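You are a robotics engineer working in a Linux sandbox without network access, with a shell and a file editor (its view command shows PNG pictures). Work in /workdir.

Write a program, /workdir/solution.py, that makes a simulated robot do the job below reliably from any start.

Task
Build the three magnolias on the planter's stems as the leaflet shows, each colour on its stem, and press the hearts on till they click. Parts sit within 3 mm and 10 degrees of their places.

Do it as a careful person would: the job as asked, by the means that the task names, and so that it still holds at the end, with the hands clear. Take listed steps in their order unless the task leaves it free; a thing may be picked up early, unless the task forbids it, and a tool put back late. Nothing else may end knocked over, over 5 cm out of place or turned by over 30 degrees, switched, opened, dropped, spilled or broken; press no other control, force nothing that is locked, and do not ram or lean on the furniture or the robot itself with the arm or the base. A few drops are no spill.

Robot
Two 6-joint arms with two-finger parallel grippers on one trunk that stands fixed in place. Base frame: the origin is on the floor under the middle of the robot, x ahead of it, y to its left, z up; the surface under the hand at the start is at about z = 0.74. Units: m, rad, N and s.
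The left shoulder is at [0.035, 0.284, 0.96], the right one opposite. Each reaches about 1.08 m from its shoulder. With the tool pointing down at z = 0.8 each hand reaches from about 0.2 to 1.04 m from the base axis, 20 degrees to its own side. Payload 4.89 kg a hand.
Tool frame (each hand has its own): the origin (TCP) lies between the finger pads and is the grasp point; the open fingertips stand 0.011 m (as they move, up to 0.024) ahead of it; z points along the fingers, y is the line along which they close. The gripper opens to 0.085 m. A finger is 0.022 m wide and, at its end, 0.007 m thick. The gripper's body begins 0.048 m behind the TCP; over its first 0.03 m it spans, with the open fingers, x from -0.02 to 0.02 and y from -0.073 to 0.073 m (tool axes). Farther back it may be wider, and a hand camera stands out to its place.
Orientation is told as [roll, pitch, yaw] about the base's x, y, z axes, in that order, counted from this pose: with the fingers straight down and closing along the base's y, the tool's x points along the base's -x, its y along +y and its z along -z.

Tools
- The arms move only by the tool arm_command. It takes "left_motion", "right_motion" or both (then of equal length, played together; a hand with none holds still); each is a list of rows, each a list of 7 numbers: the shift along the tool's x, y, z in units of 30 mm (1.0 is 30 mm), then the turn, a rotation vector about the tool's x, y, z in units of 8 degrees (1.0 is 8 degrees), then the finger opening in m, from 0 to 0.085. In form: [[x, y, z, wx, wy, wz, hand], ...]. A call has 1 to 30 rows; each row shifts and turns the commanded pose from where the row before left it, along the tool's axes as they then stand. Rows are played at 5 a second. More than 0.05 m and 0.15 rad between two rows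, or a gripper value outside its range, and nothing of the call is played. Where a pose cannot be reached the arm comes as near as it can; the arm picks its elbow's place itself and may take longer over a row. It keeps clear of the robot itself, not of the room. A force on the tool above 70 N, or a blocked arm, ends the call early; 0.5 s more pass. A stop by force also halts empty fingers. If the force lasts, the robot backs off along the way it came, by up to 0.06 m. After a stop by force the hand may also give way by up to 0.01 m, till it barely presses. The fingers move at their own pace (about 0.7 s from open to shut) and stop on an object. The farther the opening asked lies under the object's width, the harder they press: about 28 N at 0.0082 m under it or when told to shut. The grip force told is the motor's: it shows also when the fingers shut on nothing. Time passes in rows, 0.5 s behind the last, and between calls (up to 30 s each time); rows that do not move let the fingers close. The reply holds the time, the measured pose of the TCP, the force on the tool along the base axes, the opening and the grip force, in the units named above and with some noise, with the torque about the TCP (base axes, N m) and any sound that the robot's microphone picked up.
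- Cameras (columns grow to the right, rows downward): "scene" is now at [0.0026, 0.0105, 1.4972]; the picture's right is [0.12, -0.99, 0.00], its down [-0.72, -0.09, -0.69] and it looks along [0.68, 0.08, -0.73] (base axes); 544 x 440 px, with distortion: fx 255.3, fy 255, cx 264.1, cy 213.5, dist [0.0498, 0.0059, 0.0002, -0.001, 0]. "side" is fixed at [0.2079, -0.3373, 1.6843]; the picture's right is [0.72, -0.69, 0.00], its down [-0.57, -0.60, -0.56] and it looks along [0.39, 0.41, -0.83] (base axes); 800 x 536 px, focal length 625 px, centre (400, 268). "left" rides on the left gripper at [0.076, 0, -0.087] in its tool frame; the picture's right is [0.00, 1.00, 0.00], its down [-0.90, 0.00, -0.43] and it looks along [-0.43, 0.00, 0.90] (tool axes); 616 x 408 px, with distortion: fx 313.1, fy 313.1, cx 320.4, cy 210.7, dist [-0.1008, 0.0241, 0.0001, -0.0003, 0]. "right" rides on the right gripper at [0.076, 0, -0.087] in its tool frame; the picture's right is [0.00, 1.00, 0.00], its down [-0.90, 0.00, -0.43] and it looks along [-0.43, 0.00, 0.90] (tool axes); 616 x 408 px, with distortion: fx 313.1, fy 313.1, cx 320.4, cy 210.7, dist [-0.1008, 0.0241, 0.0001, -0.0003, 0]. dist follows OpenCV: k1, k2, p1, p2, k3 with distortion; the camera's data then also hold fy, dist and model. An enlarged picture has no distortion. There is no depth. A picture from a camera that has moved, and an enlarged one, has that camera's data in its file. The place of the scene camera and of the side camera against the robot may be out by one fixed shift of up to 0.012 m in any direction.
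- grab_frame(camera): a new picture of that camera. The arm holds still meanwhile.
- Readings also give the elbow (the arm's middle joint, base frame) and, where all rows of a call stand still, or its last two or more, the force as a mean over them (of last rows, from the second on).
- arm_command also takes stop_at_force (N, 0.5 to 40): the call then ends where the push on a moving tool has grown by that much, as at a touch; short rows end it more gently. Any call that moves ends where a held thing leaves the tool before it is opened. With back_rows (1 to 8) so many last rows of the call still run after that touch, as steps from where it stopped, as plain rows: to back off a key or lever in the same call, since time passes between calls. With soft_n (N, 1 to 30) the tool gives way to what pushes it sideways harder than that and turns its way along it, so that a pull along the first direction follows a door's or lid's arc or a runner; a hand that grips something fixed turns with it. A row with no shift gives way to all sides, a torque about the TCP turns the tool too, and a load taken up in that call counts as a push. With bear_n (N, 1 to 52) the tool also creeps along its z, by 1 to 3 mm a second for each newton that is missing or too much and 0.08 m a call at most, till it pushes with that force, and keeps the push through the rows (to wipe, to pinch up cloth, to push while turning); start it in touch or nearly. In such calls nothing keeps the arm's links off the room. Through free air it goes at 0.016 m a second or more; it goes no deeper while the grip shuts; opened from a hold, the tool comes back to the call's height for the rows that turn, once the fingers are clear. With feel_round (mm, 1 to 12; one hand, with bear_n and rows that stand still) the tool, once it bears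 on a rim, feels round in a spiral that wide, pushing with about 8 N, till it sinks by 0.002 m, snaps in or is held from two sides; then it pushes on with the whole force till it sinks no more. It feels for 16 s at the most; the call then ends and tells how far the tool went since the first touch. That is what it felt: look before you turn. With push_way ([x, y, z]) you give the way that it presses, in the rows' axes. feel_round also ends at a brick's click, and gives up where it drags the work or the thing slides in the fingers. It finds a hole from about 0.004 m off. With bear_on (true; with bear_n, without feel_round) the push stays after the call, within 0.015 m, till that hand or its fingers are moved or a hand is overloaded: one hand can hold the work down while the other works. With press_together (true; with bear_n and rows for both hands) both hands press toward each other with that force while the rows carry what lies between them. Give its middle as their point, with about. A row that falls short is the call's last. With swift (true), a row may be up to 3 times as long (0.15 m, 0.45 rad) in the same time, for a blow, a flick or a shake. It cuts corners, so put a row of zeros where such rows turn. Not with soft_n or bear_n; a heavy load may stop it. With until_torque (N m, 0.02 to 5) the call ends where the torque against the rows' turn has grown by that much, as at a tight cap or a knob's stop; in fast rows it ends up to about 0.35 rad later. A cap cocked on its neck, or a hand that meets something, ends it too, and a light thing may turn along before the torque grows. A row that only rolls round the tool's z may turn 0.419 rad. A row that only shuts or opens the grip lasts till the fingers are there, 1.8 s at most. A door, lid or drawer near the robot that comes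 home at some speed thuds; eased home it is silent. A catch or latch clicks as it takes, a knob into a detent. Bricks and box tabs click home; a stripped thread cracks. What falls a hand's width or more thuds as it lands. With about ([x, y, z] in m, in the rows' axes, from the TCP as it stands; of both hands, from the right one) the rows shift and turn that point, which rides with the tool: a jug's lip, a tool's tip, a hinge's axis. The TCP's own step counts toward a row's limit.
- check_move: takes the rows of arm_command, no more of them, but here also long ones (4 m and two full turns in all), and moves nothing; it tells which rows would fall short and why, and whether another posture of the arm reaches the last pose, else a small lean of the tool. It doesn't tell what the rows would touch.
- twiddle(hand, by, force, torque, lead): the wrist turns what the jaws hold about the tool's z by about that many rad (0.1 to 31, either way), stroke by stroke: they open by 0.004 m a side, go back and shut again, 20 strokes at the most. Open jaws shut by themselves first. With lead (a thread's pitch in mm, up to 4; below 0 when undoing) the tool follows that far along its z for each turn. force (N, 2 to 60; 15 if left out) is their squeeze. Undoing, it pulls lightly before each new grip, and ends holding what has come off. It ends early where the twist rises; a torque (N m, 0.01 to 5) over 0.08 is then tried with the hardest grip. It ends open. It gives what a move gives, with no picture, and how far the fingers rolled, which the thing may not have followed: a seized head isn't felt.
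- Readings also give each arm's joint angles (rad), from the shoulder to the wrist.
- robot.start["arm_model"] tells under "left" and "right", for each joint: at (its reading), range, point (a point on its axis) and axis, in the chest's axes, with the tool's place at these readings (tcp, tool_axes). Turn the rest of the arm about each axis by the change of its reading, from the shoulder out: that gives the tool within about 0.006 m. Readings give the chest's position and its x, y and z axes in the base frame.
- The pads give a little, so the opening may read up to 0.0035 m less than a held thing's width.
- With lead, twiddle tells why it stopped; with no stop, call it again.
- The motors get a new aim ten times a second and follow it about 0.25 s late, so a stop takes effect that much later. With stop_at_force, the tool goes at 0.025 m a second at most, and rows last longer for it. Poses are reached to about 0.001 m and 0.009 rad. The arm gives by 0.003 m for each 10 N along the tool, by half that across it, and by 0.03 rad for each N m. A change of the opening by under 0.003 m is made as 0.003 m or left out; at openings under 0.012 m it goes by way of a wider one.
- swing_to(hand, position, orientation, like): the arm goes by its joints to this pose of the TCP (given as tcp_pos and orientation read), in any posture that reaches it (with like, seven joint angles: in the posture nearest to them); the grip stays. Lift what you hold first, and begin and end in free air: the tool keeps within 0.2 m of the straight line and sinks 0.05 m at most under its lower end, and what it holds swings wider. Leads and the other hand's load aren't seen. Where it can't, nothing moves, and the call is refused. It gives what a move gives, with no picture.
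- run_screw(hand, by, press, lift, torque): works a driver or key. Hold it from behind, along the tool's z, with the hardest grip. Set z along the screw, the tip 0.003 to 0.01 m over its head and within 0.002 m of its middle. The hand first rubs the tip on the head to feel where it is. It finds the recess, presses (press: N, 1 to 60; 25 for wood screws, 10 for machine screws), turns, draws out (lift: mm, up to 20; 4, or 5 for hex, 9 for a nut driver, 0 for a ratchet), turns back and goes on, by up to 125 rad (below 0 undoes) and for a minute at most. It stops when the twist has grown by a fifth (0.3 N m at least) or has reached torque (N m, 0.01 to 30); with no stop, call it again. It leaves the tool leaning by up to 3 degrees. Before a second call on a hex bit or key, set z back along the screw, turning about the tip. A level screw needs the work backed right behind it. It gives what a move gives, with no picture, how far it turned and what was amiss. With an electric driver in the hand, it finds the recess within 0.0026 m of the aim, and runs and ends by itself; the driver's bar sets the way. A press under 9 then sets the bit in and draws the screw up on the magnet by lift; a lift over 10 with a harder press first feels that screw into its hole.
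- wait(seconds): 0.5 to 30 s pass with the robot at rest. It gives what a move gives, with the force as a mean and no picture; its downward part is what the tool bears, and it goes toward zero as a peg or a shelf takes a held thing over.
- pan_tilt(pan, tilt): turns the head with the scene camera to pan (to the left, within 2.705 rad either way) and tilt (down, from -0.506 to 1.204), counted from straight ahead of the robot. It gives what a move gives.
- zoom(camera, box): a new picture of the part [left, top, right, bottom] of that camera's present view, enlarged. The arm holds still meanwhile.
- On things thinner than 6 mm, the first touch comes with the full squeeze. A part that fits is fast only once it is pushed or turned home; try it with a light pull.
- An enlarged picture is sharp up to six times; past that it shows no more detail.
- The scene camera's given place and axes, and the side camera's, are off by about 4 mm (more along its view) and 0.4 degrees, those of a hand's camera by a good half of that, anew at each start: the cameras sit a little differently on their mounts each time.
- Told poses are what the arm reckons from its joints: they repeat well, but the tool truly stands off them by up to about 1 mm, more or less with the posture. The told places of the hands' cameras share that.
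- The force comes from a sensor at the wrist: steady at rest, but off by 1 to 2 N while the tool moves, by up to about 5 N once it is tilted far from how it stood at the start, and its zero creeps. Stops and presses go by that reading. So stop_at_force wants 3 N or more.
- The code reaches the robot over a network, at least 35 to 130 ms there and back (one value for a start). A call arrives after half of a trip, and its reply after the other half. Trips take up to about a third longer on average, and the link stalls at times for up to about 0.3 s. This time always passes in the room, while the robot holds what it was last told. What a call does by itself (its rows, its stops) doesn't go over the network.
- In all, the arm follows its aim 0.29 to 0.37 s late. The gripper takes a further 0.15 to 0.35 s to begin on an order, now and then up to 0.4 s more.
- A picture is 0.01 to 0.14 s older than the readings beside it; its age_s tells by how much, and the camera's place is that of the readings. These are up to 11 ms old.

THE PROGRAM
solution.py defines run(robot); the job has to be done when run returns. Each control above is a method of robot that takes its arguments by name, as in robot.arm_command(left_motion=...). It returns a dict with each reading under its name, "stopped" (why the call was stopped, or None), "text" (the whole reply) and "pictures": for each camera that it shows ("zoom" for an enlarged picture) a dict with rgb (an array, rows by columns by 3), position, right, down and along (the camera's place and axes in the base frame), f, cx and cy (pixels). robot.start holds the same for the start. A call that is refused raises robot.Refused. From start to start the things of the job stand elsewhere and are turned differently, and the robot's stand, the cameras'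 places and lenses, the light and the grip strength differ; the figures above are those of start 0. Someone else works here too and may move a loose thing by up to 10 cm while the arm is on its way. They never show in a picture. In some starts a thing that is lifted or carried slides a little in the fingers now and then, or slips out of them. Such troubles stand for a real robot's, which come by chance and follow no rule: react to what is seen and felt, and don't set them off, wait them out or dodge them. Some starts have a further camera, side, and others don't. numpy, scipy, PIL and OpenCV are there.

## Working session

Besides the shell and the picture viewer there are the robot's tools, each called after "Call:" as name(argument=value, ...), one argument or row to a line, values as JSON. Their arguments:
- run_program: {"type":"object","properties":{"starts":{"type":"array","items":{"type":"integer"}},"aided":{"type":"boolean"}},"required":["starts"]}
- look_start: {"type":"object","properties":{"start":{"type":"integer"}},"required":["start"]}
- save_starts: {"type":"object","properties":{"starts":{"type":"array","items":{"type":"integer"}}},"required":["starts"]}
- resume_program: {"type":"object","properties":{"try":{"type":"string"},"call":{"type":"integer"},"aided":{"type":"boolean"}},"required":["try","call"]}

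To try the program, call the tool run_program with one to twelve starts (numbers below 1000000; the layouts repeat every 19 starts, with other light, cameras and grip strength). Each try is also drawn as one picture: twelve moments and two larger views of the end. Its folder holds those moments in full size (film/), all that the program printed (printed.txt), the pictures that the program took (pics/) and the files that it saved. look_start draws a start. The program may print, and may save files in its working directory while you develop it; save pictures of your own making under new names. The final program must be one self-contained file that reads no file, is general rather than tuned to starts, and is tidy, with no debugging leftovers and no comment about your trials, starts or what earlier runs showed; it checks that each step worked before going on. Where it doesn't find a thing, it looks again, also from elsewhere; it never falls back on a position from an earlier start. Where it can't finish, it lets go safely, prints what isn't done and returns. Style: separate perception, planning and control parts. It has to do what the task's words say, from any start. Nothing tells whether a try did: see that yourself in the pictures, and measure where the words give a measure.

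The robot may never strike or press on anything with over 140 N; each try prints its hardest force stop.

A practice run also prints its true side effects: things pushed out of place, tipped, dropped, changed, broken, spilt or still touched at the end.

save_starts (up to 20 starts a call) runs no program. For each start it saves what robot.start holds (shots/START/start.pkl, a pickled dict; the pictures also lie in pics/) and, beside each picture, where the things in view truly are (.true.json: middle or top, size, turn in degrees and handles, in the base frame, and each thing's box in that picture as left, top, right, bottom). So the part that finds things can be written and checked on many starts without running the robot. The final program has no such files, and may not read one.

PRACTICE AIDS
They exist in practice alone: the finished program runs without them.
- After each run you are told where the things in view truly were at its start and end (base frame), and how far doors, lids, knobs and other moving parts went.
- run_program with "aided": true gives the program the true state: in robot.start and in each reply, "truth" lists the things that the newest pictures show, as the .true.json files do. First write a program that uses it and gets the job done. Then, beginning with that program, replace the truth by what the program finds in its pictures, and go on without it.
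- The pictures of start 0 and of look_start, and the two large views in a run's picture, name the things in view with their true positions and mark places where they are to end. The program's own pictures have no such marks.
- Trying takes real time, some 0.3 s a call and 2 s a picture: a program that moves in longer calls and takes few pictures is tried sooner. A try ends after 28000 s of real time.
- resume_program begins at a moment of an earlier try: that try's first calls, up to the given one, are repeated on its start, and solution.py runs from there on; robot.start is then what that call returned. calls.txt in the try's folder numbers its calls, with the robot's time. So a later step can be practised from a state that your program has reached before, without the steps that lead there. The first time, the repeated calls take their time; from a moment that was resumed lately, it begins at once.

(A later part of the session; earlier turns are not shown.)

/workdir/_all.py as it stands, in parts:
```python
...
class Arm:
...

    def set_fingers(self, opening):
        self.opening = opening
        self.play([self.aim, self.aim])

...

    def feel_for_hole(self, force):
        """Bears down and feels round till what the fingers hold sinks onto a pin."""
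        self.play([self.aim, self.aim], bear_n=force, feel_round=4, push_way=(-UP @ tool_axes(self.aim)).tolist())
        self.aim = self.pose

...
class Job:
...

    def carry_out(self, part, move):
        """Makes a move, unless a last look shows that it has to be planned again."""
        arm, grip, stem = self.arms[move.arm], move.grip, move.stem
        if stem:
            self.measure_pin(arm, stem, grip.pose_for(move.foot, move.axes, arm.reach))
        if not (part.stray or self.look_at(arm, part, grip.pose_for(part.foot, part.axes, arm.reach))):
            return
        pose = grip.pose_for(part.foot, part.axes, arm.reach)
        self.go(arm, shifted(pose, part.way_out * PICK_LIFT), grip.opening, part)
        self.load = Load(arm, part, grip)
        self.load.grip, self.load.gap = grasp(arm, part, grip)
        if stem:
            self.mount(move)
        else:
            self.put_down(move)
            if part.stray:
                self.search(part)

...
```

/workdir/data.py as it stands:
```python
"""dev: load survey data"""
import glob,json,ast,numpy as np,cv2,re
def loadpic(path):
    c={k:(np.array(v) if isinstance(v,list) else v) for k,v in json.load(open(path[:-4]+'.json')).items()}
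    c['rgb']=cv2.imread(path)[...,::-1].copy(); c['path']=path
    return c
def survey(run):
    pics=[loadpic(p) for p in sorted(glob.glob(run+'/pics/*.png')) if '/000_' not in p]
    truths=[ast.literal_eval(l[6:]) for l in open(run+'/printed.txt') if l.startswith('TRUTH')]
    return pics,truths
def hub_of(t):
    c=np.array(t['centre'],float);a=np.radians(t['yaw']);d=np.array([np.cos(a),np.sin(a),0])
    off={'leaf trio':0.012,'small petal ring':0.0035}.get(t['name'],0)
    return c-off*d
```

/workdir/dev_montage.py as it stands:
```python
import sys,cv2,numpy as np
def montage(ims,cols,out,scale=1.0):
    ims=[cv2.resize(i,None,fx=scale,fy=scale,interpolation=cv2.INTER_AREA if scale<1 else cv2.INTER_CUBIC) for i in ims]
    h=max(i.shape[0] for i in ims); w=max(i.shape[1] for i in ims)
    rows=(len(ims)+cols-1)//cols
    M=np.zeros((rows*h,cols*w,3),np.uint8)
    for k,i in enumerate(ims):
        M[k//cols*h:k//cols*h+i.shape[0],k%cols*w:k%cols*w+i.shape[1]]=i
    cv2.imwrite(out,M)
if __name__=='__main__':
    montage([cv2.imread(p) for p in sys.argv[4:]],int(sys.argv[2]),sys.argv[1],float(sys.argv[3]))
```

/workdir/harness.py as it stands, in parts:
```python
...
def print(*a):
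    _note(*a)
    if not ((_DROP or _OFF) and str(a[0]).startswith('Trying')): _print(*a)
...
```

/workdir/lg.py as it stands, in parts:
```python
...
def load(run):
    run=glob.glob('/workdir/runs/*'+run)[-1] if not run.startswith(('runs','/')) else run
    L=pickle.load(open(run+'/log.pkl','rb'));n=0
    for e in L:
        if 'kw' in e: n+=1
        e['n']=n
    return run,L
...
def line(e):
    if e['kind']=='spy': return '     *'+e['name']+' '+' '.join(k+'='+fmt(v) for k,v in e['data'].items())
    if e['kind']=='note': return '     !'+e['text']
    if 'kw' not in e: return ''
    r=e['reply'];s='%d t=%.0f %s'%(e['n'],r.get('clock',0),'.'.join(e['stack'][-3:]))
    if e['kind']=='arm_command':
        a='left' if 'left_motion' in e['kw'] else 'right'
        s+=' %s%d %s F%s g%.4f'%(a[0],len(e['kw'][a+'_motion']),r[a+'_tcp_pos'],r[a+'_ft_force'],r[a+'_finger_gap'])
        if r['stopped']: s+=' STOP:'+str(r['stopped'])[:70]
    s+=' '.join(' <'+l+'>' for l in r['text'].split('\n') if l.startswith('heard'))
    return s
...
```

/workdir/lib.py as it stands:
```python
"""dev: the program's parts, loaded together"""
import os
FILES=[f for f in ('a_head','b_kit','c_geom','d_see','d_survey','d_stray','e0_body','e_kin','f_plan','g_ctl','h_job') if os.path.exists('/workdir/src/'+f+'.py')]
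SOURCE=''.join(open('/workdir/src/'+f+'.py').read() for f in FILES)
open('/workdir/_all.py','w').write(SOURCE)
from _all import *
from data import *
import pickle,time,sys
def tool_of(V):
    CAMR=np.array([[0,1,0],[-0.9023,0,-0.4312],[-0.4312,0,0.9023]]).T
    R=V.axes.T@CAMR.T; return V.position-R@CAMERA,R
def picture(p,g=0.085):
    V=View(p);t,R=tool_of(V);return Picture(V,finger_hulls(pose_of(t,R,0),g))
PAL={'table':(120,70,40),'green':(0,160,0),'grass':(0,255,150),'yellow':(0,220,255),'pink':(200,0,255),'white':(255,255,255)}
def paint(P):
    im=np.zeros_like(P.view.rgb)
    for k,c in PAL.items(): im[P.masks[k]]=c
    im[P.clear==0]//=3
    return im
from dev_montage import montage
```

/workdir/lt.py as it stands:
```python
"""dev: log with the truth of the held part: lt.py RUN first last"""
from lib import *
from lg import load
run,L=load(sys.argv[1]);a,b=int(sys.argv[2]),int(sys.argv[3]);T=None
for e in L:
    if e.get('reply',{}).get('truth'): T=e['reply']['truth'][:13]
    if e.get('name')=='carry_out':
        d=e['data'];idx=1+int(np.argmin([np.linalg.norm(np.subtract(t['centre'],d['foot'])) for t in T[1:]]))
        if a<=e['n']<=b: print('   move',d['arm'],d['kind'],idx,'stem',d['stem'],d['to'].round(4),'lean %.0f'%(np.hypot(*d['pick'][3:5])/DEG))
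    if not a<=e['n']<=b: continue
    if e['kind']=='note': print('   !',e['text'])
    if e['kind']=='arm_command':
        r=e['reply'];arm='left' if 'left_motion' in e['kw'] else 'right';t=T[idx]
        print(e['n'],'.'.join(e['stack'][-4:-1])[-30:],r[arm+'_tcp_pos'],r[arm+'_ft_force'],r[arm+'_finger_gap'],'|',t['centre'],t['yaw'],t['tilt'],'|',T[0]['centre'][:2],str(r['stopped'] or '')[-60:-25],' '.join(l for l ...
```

Call:
run_program(
  starts=[79,80,81,82],
  aided=true,
)

```text
start 79: the program ran to its end; ended at 890 s after 526 calls; force stops 0; side effects: none; picture: runs/018_start79/film.png
truly, at the start (base frame, m): mirrored planter middle [0.69, 0.2, 0.847], turned -90.0 degrees; leaf trio middle [0.526, 0.587, 0.746], turned -105.0 degrees; large petal ring middle [0.548, -0.164, 0.751], turned -170.0 degrees; small petal ring middle [0.469, 0.17, 0.754], turned 60.0 degrees; leaf trio middle [0.764, -0.076, 0.746], turned -15.0 degrees; large petal ring middle [0.511, 0.44, 0.751], turned -21.0 degrees; small petal ring middle [0.712, -0.247, 0.754], turned 154.0 degrees; leaf trio middle [0.676, 0.459, 0.746], turned -23.0 degrees; large petal ring middle [0.704, 0.61, 0.751], turned -23.0 degrees; small petal ring middle [0.573, -0.027, 0.754], turned -119.0 degrees; flower heart middle [0.611, 0.161, 0.748], turned 133.0 degrees; flower heart middle [0.776, 0.301, 0.748], turned -49.0 degrees; flower heart middle [0.536, 0.315, 0.748], turned -133.0 degrees; magnolia leaflet middle [0.911, 0.269, 0.873], turned -90.0 degrees
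truly, at the end (base frame, m): mirrored planter middle [0.69, 0.2, 0.847], turned -90.0 degrees; leaf trio middle [0.679, 0.075, 0.876], turned 180.0 degrees; large petal ring middle [0.691, 0.325, 0.863], turned -90.0 degrees; small petal ring middle [0.692, 0.325, 0.878], turned 14.0 degrees; leaf trio middle [0.702, 0.201, 0.916], turned 4.0 degrees; large petal ring middle [0.69, 0.2, 0.933], turned -17.0 degrees; small petal ring middle [0.688, 0.2, 0.948], turned 164.0 degrees; leaf trio middle [0.696, 0.314, 0.846], turned -61.0 degrees; large petal ring middle [0.69, 0.075, 0.893], turned -70.0 degrees; small petal ring middle [0.689, 0.073, 0.908], turned -115.0 degrees; flower heart middle [0.69, 0.2, 0.957], turned -59.0 degrees; flower heart middle [0.69, 0.075, 0.917], turned 134.0 degrees; flower heart middle [0.69, 0.325, 0.887], turned -177.0 degrees
All three magnolias are built.

start 80: the program ran to its end; ended at 5163 s after 2764 calls; force stops 0; side effects: none; picture: runs/018_start80/film.png
truly, at the start (base frame, m): mirrored planter middle [0.754, 0.206, 0.847], turned -87.0 degrees; leaf trio middle [0.577, 0.57, 0.746], turned -91.0 degrees; large petal ring middle [0.514, -0.23, 0.751], turned 133.0 degrees; small petal ring middle [0.533, 0.258, 0.754], turned -27.0 degrees; leaf trio middle [0.779, -0.109, 0.746], turned -38.0 degrees; large petal ring middle [0.627, 0.446, 0.751], turned 83.0 degrees; small petal ring middle [0.719, -0.251, 0.754], turned -153.0 degrees; leaf trio middle [0.756, 0.494, 0.746], turned -14.0 degrees; large petal ring middle [0.75, 0.691, 0.751], turned -111.0 degrees; small petal ring middle [0.597, -0.034, 0.754], turned -140.0 degrees; flower heart middle [0.609, 0.048,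 0.748], turned 71.0 degrees; flower heart middle [0.639, 0.277, 0.748], turned 24.0 degrees; flower heart middle [0.595, 0.106, 0.748], turned 18.0 degrees; magnolia leaflet middle [0.949, 0.268, 0.873], turned -93.0 degrees
truly, at the end (base frame, m): mirrored planter middle [0.754, 0.207, 0.847], turned -87.0 degrees; leaf trio middle [0.748, 0.081, 0.876], turned -177.0 degrees; large petal ring middle [0.746, 0.332, 0.863], turned -146.0 degrees; small petal ring middle [0.749, 0.332, 0.878], turned 17.0 degrees; leaf trio middle [0.765, 0.207, 0.916], turned 3.0 degrees; large petal ring middle [0.754, 0.207, 0.933], turned 43.0 degrees; small petal ring middle [0.753, 0.205, 0.948], turned -120.0 degrees; leaf trio middle [0.754, 0.322, 0.846], turned -53.0 degrees; large petal ring middle [0.761, 0.082, 0.893], turned 172.0 degrees; small petal ring middle [0.76, 0.079, 0.908], turned -111.0 degrees; flower heart middle [0.747, 0.332, 0.887], turned -105.0 degrees; flower heart middle [0.605, 0.12, 0.748], turned 73.0 degrees; flower heart middle [0.595, 0.104, 0.748], turned -72.0 degrees
Not done: heart of the white flower, heart of the yellow flower.

start 81: the program ran to its end; ended at 3011 s after 1538 calls; force stops 0; side effects: none; picture: runs/018_start81/film.png
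truly, at the start (base frame, m): mirrored planter middle [0.905, 0.265, 0.847], turned -82.0 degrees; leaf trio middle [0.667, 0.615, 0.746], turned -71.0 degrees; large petal ring middle [0.814, -0.184, 0.751], turned 89.0 degrees; small petal ring middle [0.654, 0.299, 0.754], turned 135.0 degrees; leaf trio middle [0.898, -0.003, 0.746], turned -38.0 degrees; large petal ring middle [0.725, 0.419, 0.751], turned -1.0 degrees; small petal ring middle [0.639, -0.13, 0.754], turned -28.0 degrees; leaf trio middle [0.899, 0.507, 0.746], turned -17.0 degrees; large petal ring middle [0.834, 0.666, 0.751], turned 170.0 degrees; small petal ring middle [0.773, 0.152, 0.754], turned -176.0 degrees; flower heart middle [0.668, 0.11, 0.748], turned 60.0 degrees; flower heart middle [0.661, 0.043, 0.748], turned -46.0 degrees; flower heart middle [0.724, 0.025, 0.748], turned 47.0 degrees
truly, at the end (base frame, m): mirrored planter middle [0.905, 0.265, 0.847], turned -82.0 degrees; leaf trio middle [0.909, 0.139, 0.876], turned -173.0 degrees; large petal ring middle [0.889, 0.389, 0.863], turned 97.0 degrees; small petal ring middle [0.888, 0.392, 0.878], turned 92.0 degrees; leaf trio middle [0.917, 0.266, 0.916], turned 5.0 degrees; large petal ring middle [0.905, 0.265, 0.933], turned -12.0 degrees; small petal ring middle [0.907, 0.267, 0.948], turned 30.0 degrees; leaf trio middle [0.896, 0.38, 0.846], turned -49.0 degrees; large petal ring middle [0.921, 0.141, 0.893], turned 115.0 degrees; small petal ring middle [0.919, 0.141, 0.908], turned -180.0 degrees; flower heart middle [0.889, 0.389, 0.887], turned -34.0 degrees; flower heart middle [0.922, 0.141, 0.917], turned -112.0 degrees; flower heart middle [0.905, 0.265, 0.957], turned -77.0 degrees
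Not done: heart of the pink flower.

start 82: the program ran to its end; ended at 1298 s after 686 calls; force stops 0; side effects: none; picture: runs/018_start82/film.png
truly, at the start (base frame, m): mirrored planter middle [0.738, 0.059, 0.847], turned -90.0 degrees; leaf trio middle [0.533, 0.453, 0.746], turned -101.0 degrees; large petal ring middle [0.534, -0.391, 0.751], turned 86.0 degrees; small petal ring middle [0.553, 0.067, 0.754], turned -177.0 degrees; leaf trio middle [0.715, -0.185, 0.746], turned -44.0 degrees; large petal ring middle [0.609, 0.285, 0.751], turned -28.0 degrees; small petal ring middle [0.559, -0.2, 0.754], turned -146.0 degrees; leaf trio middle [0.769, 0.285, 0.746], turned 0.0 degrees; large petal ring middle [0.837, 0.446, 0.751], turned -140.0 degrees; small petal ring middle [0.507, -0.039, 0.754], turned -81.0 degrees; flower heart middle [0.64, 0.161, 0.748], turned -17.0 degrees; flower heart middle [0.539, 0.179, 0.748], turned -27.0 degrees; flower heart middle [0.828, 0.07, 0.748], turned 89.0 degrees
truly, at the end (base frame, m): mirrored planter middle [0.738, 0.059, 0.847], turned -90.0 degrees; leaf trio middle [0.726, -0.066, 0.876], turned 179.0 degrees; large petal ring middle [0.737, 0.184, 0.863], turned 149.0 degrees; small petal ring middle [0.735, 0.185, 0.878], turned 157.0 degrees; leaf trio middle [0.75, 0.059, 0.916], turned 1.0 degrees; large petal ring middle [0.738, 0.059, 0.933], turned -20.0 degrees; small petal ring middle [0.735, 0.06, 0.948], turned 167.0 degrees; leaf trio middle [0.743, 0.195, 0.846], turned 60.0 degrees; large petal ring middle [0.738, -0.066, 0.893], turned 169.0 degrees; small petal ring middle [0.74, -0.065, 0.908], turned 33.0 degrees; flower heart middle [0.738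, 0.184, 0.887], turned 111.0 degrees; flower heart middle [0.738, 0.059, 0.957], turned -91.0 degrees; flower heart middle [0.738, -0.066, 0.917], turned 165.0 degrees; drip dish middle [0.55, 0.75, 0.746], turned -90.0 degrees; push-on candle cup middle [0.64, 0.725, 0.757], turned -90.0 degrees
All three magnolias are built.
```

```bash
cd /workdir; python - <<'EOF'
from lib import *
from lg import load
for r in ('018_start79','018_start80','018_start81','018_start82'):
  run,L=load(r);print('==',r);out=[];cur=''
  for e in L:
    if e.get('name')=='carry_out':
        out.append(cur);d=e['data'];cur='%d %s%s'%(e['n'],d['kind'][:2],d['stem']) if d['stem'] is not None else ''
    if e['kind']=='note':
        t=e['text']
        if t.startswith('OFF'): cur+=' off%.1f'%(1e3*np.linalg.norm([float(x) for x in t[5:-1].split()]))
        elif t.startswith('TURN'): cur+=' '+t[1:].replace('URN ','T')
        elif t.startswith('Try'): cur+=' !'+t[-22:]
    if e['kind']=='arm_command' and 'feel_for_hole' in e['stack']: cur+=' feel'
    if e['kind']=='arm_command' and 'reseat' in e['stack'] and 'set_fingers' in e['stack'] and 'let_go' not in e['stack']: cur+=' reseat'
  out=[o for o in out+[cur] if len(o.split())>2]
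  print(' | '.join(out[:26]),'...',len(out))
EOF
```

```text
== 018_start79
46 le0 off3.0 T-11 feel reseat | 104 le2 off2.3 | 130 la0 off2.6 | 151 la1 T-21 reseat | 189 la2 off3.9 feel | 214 sm0 off3.2 feel | 239 sm1 off2.0 T19 feel reseat reseat !ng is not on its stem. | 369 sm1 off3.0 feel | 394 sm2 off2.1 feel | 469 he1 off3.6 | 505 he2 off2.0 ... 11
== 018_start80
33 le0 off2.3 T-17 feel reseat reseat | 100 le2 off4.0 feel | 122 la0 off3.5 T-17 reseat | 164 la1 T-23 reseat | 202 la2 off3.0 feel | 247 sm1 off3.8 feel !ng is not on its stem. | 351 sm1 off2.7 feel | 375 sm2 off3.2 T-21 feel reseat |  ! now the measured one. |  ! now the measured one. |  !t is not where it was. |  !t is not where it was. |  !t is not where it was. | 587 he0 off3.1 |  !t is not where it was. |  !t is not where it was. |  !t is not where it was. |  !t is not where it was. |  !t is not where it was. |  !t is not where it was. |  !t is not where it was. |  !t is not where it was. |  !ething over the heart. |  !t is not where it was. |  !t is not where it was. |  !t is not where it was. ... 70
== 018_start81
33 le0 off2.6 T-24 reseat | 71 le1 T23 reseat reseat | 122 le2 off2.5 feel | 164 la0 off3.9 feel !ng is not on its stem. ! petal ring was found. ! petal ring was found. | 235 la0 off3.1 feel | 260 la1 off2.1 | 283 la2 off3.3 T-12 feel reseat | 407 he0 ! now the measured one. | 441 he0 off4.0 feel !rt is not on its stem. | 524 he0 !stem was not made out. | 592 he0 !stem was not made out. | 632 he0 !stem was not made out. | 672 he0 !stem was not made out. | 742 he0 !stem was not made out. | 782 he0 !stem was not made out. | 822 he0 !stem was not made out. | 890 he0 !stem was not made out. | 963 he2 off2.7 !e the heart was found. |  !t is not where it was. |  !t is not where it was. |  !t is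 not where it was. |  !t is not where it was. |  !t is not where it was. |  !t is not where it was. |  !t is not where it was. |  !t is not where it was. ... 31
== 018_start82
48 le0 off3.0 T7 feel reseat | 109 le2 T9 reseat | 145 la0 off2.9 feel reseat | 186 la1 off4.0 T-12 feel !ng is not on its stem. ! petal ring was found. ! petal ring was found. | 259 la1 off2.5 | 285 la2 T-14 reseat reseat | 359 sm1 off3.0 feel !ng is not on its stem. | 538 he0 off2.0 |  ! now the measured one. ... 9
```

```bash
cd /workdir && python lt.py 018_start79 250 275 | cut -c1-170; python lt.py 018_start81 172 186| cut -c1-170; python lt.py 018_start81 452 466| cut -c1-170; python - <<'EOF'
from lib import *
from lg import load
for r in ('018_start79','018_start81','018_start82'):
  run,L=load(r)
  for e in L:
    if e['kind']=='arm_command' and 'feel_for_hole' in e['stack']:
        print(r[-2:],e['n'],e['reply']['stopped'],[l[:260] for l in e['reply']['text'].split('\n') if not l.startswith(('left','right','clock','chest','head'))][:2])
EOF
```

```text
250 g.grasp.rise [0.7131, -0.2487, 0.8172] [0.3, -0.1, -1.0] 0.0144 | [0.712, -0.248, 0.799] 154.0 0 | [0.69, 0.2]  
251 go.move_alone.travel [0.686, 0.2008, 1.007] [0.0, -0.3, -0.4] 0.0144 | [0.685, 0.201, 0.989] 146.0 0 | [0.69, 0.2]  
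252 lower_part.lower.advance [0.6858, 0.2004, 0.9911] [-0.1, 0.1, -0.1] 0.0144 | [0.686, 0.201, 0.973] 146.0 0 | [0.69, 0.2]  
253 lower_part.lower.advance [0.6868, 0.2002, 0.9845] [0.5, 0.0, 0.3] 0.0144 | [0.686, 0.201, 0.966] 146.0 0 | [0.69, 0.2] ose now lies on the row's line, as  
254 lower_part.lower.advance [0.687, 0.2002, 0.9838] [3.2, 0.7, 6.7] 0.0144 | [0.687, 0.201, 0.966] 146.0 1 | [0.69, 0.2]  
255 mount.thread.feel_for_hole [0.6892, 0.2005, 0.9668] [0.4, -0.2, 0.8] 0.0144 | [0.688, 0.201, 0.949] 146.0 1 | [0.69, 0.2] d from two sides; the commanded pos 
256 lower_part.lower.advance [0.6893, 0.2007, 0.9668] [0.4, -0.1, 0.7] 0.0144 | [0.688, 0.201, 0.949] 146.0 1 | [0.69, 0.2] ose now lies on the row's line, as  
257 seat_and_let_go.let_go.rise [0.6893, 0.2006, 0.9669] [0.5, -0.4, 0.1] 0.0144 | [0.688, 0.201, 0.949] 146.0 1 | [0.69, 0.2]  
258 _and_let_go.let_go.set_fingers [0.6893, 0.2007, 0.9668] [0.1, -0.4, -0.3] 0.0204 | [0.688, 0.201, 0.948] 146.0 0 | [0.69, 0.2]  
259 seat_and_let_go.let_go.rise [0.6891, 0.2008, 1.0165] [-0.4, 0.2, -0.4] 0.0204 | [0.688, 0.201, 0.948] 146.0 0 | [0.69, 0.2]  
260 go.move_alone.travel [0.6821, 0.2018, 1.0239] [-0.1, -0.1, 0.2] 0.0851 | [0.688, 0.201, 0.948] 146.0 0 | [0.69, 0.2]  
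262 go.move_alone.travel [0.6871, 0.201, 1.0059] [-0.3, -0.1, -0.2] 0.0204 | [0.688, 0.201, 0.948] 146.0 0 | [0.69, 0.2]  
263 reseat.lower.advance [0.6873, 0.201, 0.9805] [-0.5, 0.0, -0.2] 0.0204 | [0.688, 0.201, 0.948] 146.0 0 | [0.69, 0.2]  
264 settle.reseat.trim [0.6865, 0.1996, 0.9805] [-0.2, -0.1, 0.0] 0.0204 | [0.688, 0.201, 0.948] 146.0 0 | [0.69, 0.2]  
265 settle.reseat.trim [0.6862, 0.2006, 0.9805] [-0.2, 0.0, -0.1] 0.0204 | [0.688, 0.201, 0.948] 146.0 0 | [0.69, 0.2]  
266 settle.reseat.trim [0.6875, 0.1997, 0.9805] [-0.1, -0.1, 0.2] 0.0204 | [0.688, 0.201, 0.948] 146.0 0 | [0.69, 0.2]  
267 reseat.lower.advance [0.6873, 0.1997, 0.9659] [-0.4, -0.4, -0.2] 0.0204 | [0.688, 0.201, 0.948] 146.0 0 | [0.69, 0.2]  
268 settle.reseat.set_fingers [0.6876, 0.2002, 0.966] [1.3, 1.4, -0.2] 0.0144 | [0.688, 0.201, 0.949] 146.0 0 | [0.69, 0.2]  
269 settle.reseat.rise [0.6876, 0.2003, 0.9677] [0.6, 2.2, -0.9] 0.0144 | [0.688, 0.201, 0.95] 146.0 0 | [0.69, 0.2]  
270 mount.settle.reseat [0.6875, 0.2001, 0.9684] [-0.2, 0.2, 0.4] 0.0144 | [0.688, 0.2, 0.951] 152.0 0 | [0.69, 0.2]  
271 lower_part.lower.advance [0.6877, 0.2002, 0.9657] [-0.9, 0.4, 0.8] 0.0144 | [0.688, 0.2, 0.948] 152.0 0 | [0.69, 0.2] ose now lies on the row's line, as  
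272 seat_and_let_go.let_go.rise [0.6877, 0.2002, 0.9658] [-0.8, 0.4, 0.5] 0.0144 | [0.688, 0.2, 0.948] 152.0 0 | [0.69, 0.2]  
273 _and_let_go.let_go.set_fingers [0.6866, 0.2001, 0.9658] [-0.6, 0.7, 0.3] 0.0204 | [0.688, 0.201, 0.948] 153.0 0 | [0.69, 0.2]  
274 seat_and_let_go.let_go.rise [0.6867, 0.2001, 1.0165] [-0.4, -0.2, -0.6] 0.0204 | [0.688, 0.201, 0.948] 153.0 0 | [0.69, 0.2]  
275 go.move_alone.travel [0.6809, 0.2022, 1.0232] [-0.2, 0.1, -0.4] 0.0851 | [0.688, 0.201, 0.948] 153.0 0 | [0.69, 0.2]  
173 go.move_alone.travel [0.7705, -0.0797, 0.8141] [-0.2, -0.3, 1.3] 0.0209 | [0.769, -0.08, 0.751] 89.0 0 | [0.905, 0.265]  
174 g.grasp.advance [0.7697, -0.0799, 0.7695] [0.4, 0.0, 1.3] 0.0209 | [0.769, -0.08, 0.751] 89.0 0 | [0.905, 0.265]  
175 g.grasp.set_fingers [0.7697, -0.0798, 0.7695] [0.2, -0.2, 1.4] 0.0148 | [0.769, -0.08, 0.751] 89.0 0 | [0.905, 0.265]  
176 g.grasp.rise [0.7702, -0.0798, 0.8144] [0.8, -0.5, 0.6] 0.0148 | [0.77, -0.08, 0.796] 89.0 0 | [0.905, 0.265]  
177 go.move_alone.travel [0.8848, 0.3913, 0.9322] [0.3, 0.3, 0.7] 0.0148 | [0.884, 0.391, 0.914] 158.0 0 | [0.905, 0.265]  
178 lower_part.lower.advance [0.8849, 0.3913, 0.9164] [0.2, -0.1, 1.0] 0.0148 | [0.884, 0.391, 0.898] 158.0 0 | [0.905, 0.265]  
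179 carry_out.mount.trim [0.8858, 0.3917, 0.9165] [0.2, 0.2, 0.6] 0.0148 | [0.885, 0.391, 0.898] 158.0 0 | [0.905, 0.265]  
180 lower_part.lower.advance [0.8857, 0.3921, 0.9138] [0.4, -0.2, 1.3] 0.0148 | [0.885, 0.392, 0.895] 158.0 0 | [0.905, 0.265] ose now lies on the row's line, as  
181 lower_part.lower.advance [0.8857, 0.3918, 0.9138] [-0.1, 0.1, 2.0] 0.0148 | [0.885, 0.392, 0.895] 158.0 0 | [0.905, 0.265] ose now lies on the row's line, as  
182 mount.thread.feel_for_hole [0.8892, 0.3894, 0.8817] [-0.3, -0.1, 1.8] 0.0148 | [0.889, 0.389, 0.863] 158.0 1 | [0.905, 0.265] d from two sides; the commanded pos 
183 lower_part.lower.advance [0.8892, 0.3894, 0.8817] [0.0, -0.1, 1.2] 0.0148 | [0.889, 0.389, 0.863] 158.0 1 | [0.905, 0.265] ose now lies on the row's line, as  
184 seat_and_let_go.let_go.rise [0.8892, 0.3893, 0.8817] [0.0, 0.0, 0.9] 0.0148 | [0.889, 0.389, 0.863] 158.0 1 | [0.905, 0.265]  
185 _and_let_go.let_go.set_fingers [0.8892, 0.3893, 0.8817] [-0.1, -0.1, 0.7] 0.0209 | [0.889, 0.389, 0.863] 158.0 0 | [0.905, 0.265]  
186 seat_and_let_go.let_go.rise [0.8893, 0.3893, 0.9438] [0.0, -0.4, 0.3] 0.0209 | [0.889, 0.389, 0.863] 158.0 0 | [0.905, 0.265]  
452 g.grasp.rise [0.6306, 0.1316, 0.814] [-0.4, 0.3, -0.6] 0.016 | [0.63, 0.132, 0.796] -20.0 0 | [0.905, 0.265]  
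453 go.move_alone.travel [0.8932, 0.3911, 0.9334] [-0.1, -0.2, 0.1] 0.016 | [0.893, 0.391, 0.915] -34.0 0 | [0.905, 0.265]  
454 lower_part.lower.advance [0.8932, 0.3914, 0.9177] [0.0, -0.1, 0.1] 0.016 | [0.893, 0.391, 0.899] -34.0 0 | [0.905, 0.265]  
455 lower_part.lower.advance [0.8943, 0.3915, 0.9124] [0.5, -0.3, 2.7] 0.016 | [0.894, 0.391, 0.894] -34.0 4 | [0.905, 0.265] ose now lies on the row's line, as  
456 eat_and_let_go.press_home.rise [0.8931, 0.3912, 0.9135] [0.4, -0.3, 1.2] 0.016 | [0.893, 0.391, 0.895] -34.0 4 | [0.905, 0.265]  
457 et_go.press_home.feel_for_hole [0.8896, 0.3896, 0.905] [-3.2, -0.2, 3.6] 0.016 | [0.889, 0.389, 0.887] -34.0 3 | [0.905, 0.265] d from two sides; the commanded pos he
458 seat_and_let_go.let_go.rise [0.8896, 0.3896, 0.9051] [-0.5, -0.4, 1.4] 0.016 | [0.889, 0.389, 0.887] -34.0 3 | [0.905, 0.265]  
459 _and_let_go.let_go.set_fingers [0.8897, 0.3896, 0.9051] [-0.1, -0.7, 1.7] 0.0239 | [0.889, 0.389, 0.887] -34.0 0 | [0.905, 0.265]  
460 seat_and_let_go.let_go.rise [0.8899, 0.3893, 0.9429] [0.1, -0.8, 0.1] 0.0239 | [0.889, 0.389, 0.887] -34.0 0 | [0.905, 0.265]  
461 go.move_alone.travel [0.893, 0.3917, 0.9531] [0.1, -0.5, 0.1] 0.0851 | [0.889, 0.389, 0.887] -34.0 0 | [0.905, 0.265]  
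   ! Trying again: the heart is not on its stem.
463 go.move_alone.travel [0.8904, 0.3891, 0.9993] [0.0, 0.1, -0.3] 0.0851 | [0.889, 0.389, 0.887] -34.0 0 | [0.905, 0.265]  
465 go.move_alone.travel [0.8903, 0.389, 0.9995] [0.0, -0.4, 0.1] 0.0851 | [0.889, 0.389, 0.887] -34.0 0 | [0.905, 0.265]  
79 62 stopped in row 2 (left hand): it sank and bears again, or is held from two sides; the commanded pose is now the measured one ['the left tool went since the first touch: [-0.0014, 0.0, -0.0412]', 'stopped in row 2 (left hand): it sank and bears again, or is held from two sides; the commanded pose is now the measured one']
79 208 stopped in row 2 (left hand): it sank and bears again, or is held from two sides; the commanded pose is now the measured one ['the left tool went since the first touch: [0.0008, -0.0021, -0.0293]', 'stopped in row 2 (left hand): it sank and bears again, or is held from two sides; the commanded pose is now the measured one']
79 233 stopped in row 2 (left hand): it sank and bears again, or is held from two sides; the commanded pose is now the measured one ['the left tool went since the first touch: [-0.0002, 0.0039, -0.0198]', 'stopped in row 2 (left hand): it sank and bears again, or is held from two sides; the commanded pose is now the measured one']
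79 255 stopped in row 2 (left hand): it sank and bears again, or is held from two sides; the commanded pose is now the measured one ['the left tool went since the first touch: [0.0022, 0.0003, -0.0172]', 'stopped in row 2 (left hand): it sank and bears again, or is held from two sides; the commanded pose is now the measured one']
79 388 stopped in row 2 (left hand): it sank and bears again, or is held from two sides; the commanded pose is now the measured one ['the left tool went since the first touch: [-0.0008, 0.0007, -0.0171]', 'stopped in row 2 (left hand): it sank and bears again, or is held from two sides; the commanded pose is now the measured one']
79 419 stopped in row 2 (right hand): it sank and bears again, or is held from two sides; the commanded pose is now the measured one ['the right tool went since the first touch: [0.0012, 0.0001, -0.017]', 'stopped in row 2 (right hand): it sank and bears again, or is held from two sides; the commanded pose is now the measured one']
81 141 stopped in row 2 (left hand): it sank and bears again, or is held from two sides; the commanded pose is now the measured one ['the left tool went since the first touch: [0.0018, 0.0003, -0.0412]', 'stopped in row 2 (left hand): it sank and bears again, or is held from two sides; the commanded pose is now the measured one']
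81 182 stopped in row 2 (left hand): it sank and bears again, or is held from two sides; the commanded pose is now the measured one ['the left tool went since the first touch: [0.0035, -0.0024, -0.0319]', 'stopped in row 2 (left hand): it sank and bears again, or is held from two sides; the commanded pose is now the measured one']
81 254 stopped in row 2 (left hand): it sank and bears again, or is held from two sides; the commanded pose is now the measured one ['the left tool went since the first touch: [-0.0028, -0.0005, -0.0319]', 'stopped in row 2 (left hand): it sank and bears again, or is held from two sides; the commanded pose is now the measured one']
81 302 stopped in row 2 (left hand): it sank and bears again, or is held from two sides; the commanded pose is now the measured one ['the left tool went since the first touch: [0.0027, -0.0004, -0.0301]', 'stopped in row 2 (left hand): it sank and bears again, or is held from two sides; the commanded pose is now the measured one']
81 457 stopped in row 2 (left hand): it sank and bears again, or is held from two sides; the commanded pose is now the measured one ['the left tool went since the first touch: [-0.0037, -0.002, -0.007]', 'heard: snap']
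82 64 stopped in row 2 (left hand): it sank and bears again, or is held from two sides; the commanded pose is now the measured one ['the left tool went since the first touch: [0.0035, 0.0003, -0.044]', 'stopped in row 2 (left hand): it sank and bears again, or is held from two sides; the commanded pose is now the measured one']
82 165 stopped in row 2 (right hand): it sank and bears again, or is held from two sides; the commanded pose is now the measured one ['the right tool went since the first touch: [0.002, 0.0014, -0.0298]', 'stopped in row 2 (right hand): it sank and bears again, or is held from two sides; the commanded pose is now the measured one']
82 203 stopped in row 2 (right hand): it sank and bears again, or is held from two sides; the commanded pose is now the measured one ['the right tool went since the first touch: [-0.0003, 0.003, -0.0319]', 'stopped in row 2 (right hand): it sank and bears again, or is held from two sides; the commanded pose is now the measured one']
82 378 stopped in row 2 (left hand): it sank and bears again, or is held from two sides; the commanded pose is now the measured one ['the left tool went since the first touch: [0.0007, 0.0027, -0.0199]', 'stopped in row 2 (left hand): it sank and bears again, or is held from two sides; the commanded pose is now the measured one']
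```

```bash
cd /workdir && ls && wc -l src/*.py && cat lib.py mkdev.sh sub.py
```

```text
_all.py
cases.py
collect.py
data.py
dev_montage.py
devlib.py
drops.py
e1.py
e2.py
e3.py
e4.py
e5.py
e6.py
ev.py
geo.py
harness.py
inhand.py
judge.py
lg.py
lib.py
lt.py
mk.sh
mkdev.sh
pics
pm.py
replay.py
runs
shots
slides.py
solution.py
src
src_v1
src_v2
src_v3
st.py
start0
sub.py
t1.py
t10.py
t11.py
t12.py
t13.py
t14.py
t15.py
t16.py
t17.py
t18.py
t19.py
t2.py
t20.py
t21.py
t22.py
t23.py
t3.py
t4.py
t5.py
t6.py
t7.py
t8.py
t9.py
tr.py
v
   19 src/a_head.py
  120 src/b_kit.py
  119 src/c_geom.py
  334 src/d_see.py
   95 src/d_stray.py
  175 src/d_survey.py
   41 src/e0_body.py
   42 src/e_kin.py
  369 src/f_plan.py
  236 src/g_ctl.py
  411 src/h_job.py
 1961 total
"""dev: the program's parts, loaded together"""
import os
FILES=[f for f in ('a_head','b_kit','c_geom','d_see','d_survey','d_stray','e0_body','e_kin','f_plan','g_ctl','h_job') if os.path.exists('/workdir/src/'+f+'.py')]
SOURCE=''.join(open('/workdir/src/'+f+'.py').read() for f in FILES)
open('/workdir/_all.py','w').write(SOURCE)
from _all import *
from data import *
import pickle,time,sys
def tool_of(V):
    CAMR=np.array([[0,1,0],[-0.9023,0,-0.4312],[-0.4312,0,0.9023]]).T
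    R=V.axes.T@CAMR.T; return V.position-R@CAMERA,R
def picture(p,g=0.085):
    V=View(p);t,R=tool_of(V);return Picture(V,finger_hulls(pose_of(t,R,0),g))
PAL={'table':(120,70,40),'green':(0,160,0),'grass':(0,255,150),'yellow':(0,220,255),'pink':(200,0,255),'white':(255,255,255)}
def paint(P):
    im=np.zeros_like(P.view.rgb)
    for k,c in PAL.items(): im[P.masks[k]]=c
    im[P.clear==0]//=3
    return im
from dev_montage import montage
#!/bin/sh
cd /workdir; OPT="$1" python -c "import lib,os; open('solution.py','w').write(lib.SOURCE+open('harness.py').read().replace('#OPTIONS',os.environ['OPT']))" && python -c "import solution"
def sub(f,a,b):
    s=open('/workdir/src/'+f).read(); assert a in s,(f,a); open('/workdir/src/'+f,'w').write(s.replace(a,b))
def cut(f,a,b,new):
    s=open('/workdir/src/'+f).read(); i=s.index(a); j=s.index(b,i) if b else len(s); open('/workdir/src/'+f,'w').write(s[:i]+new+s[j:])
```

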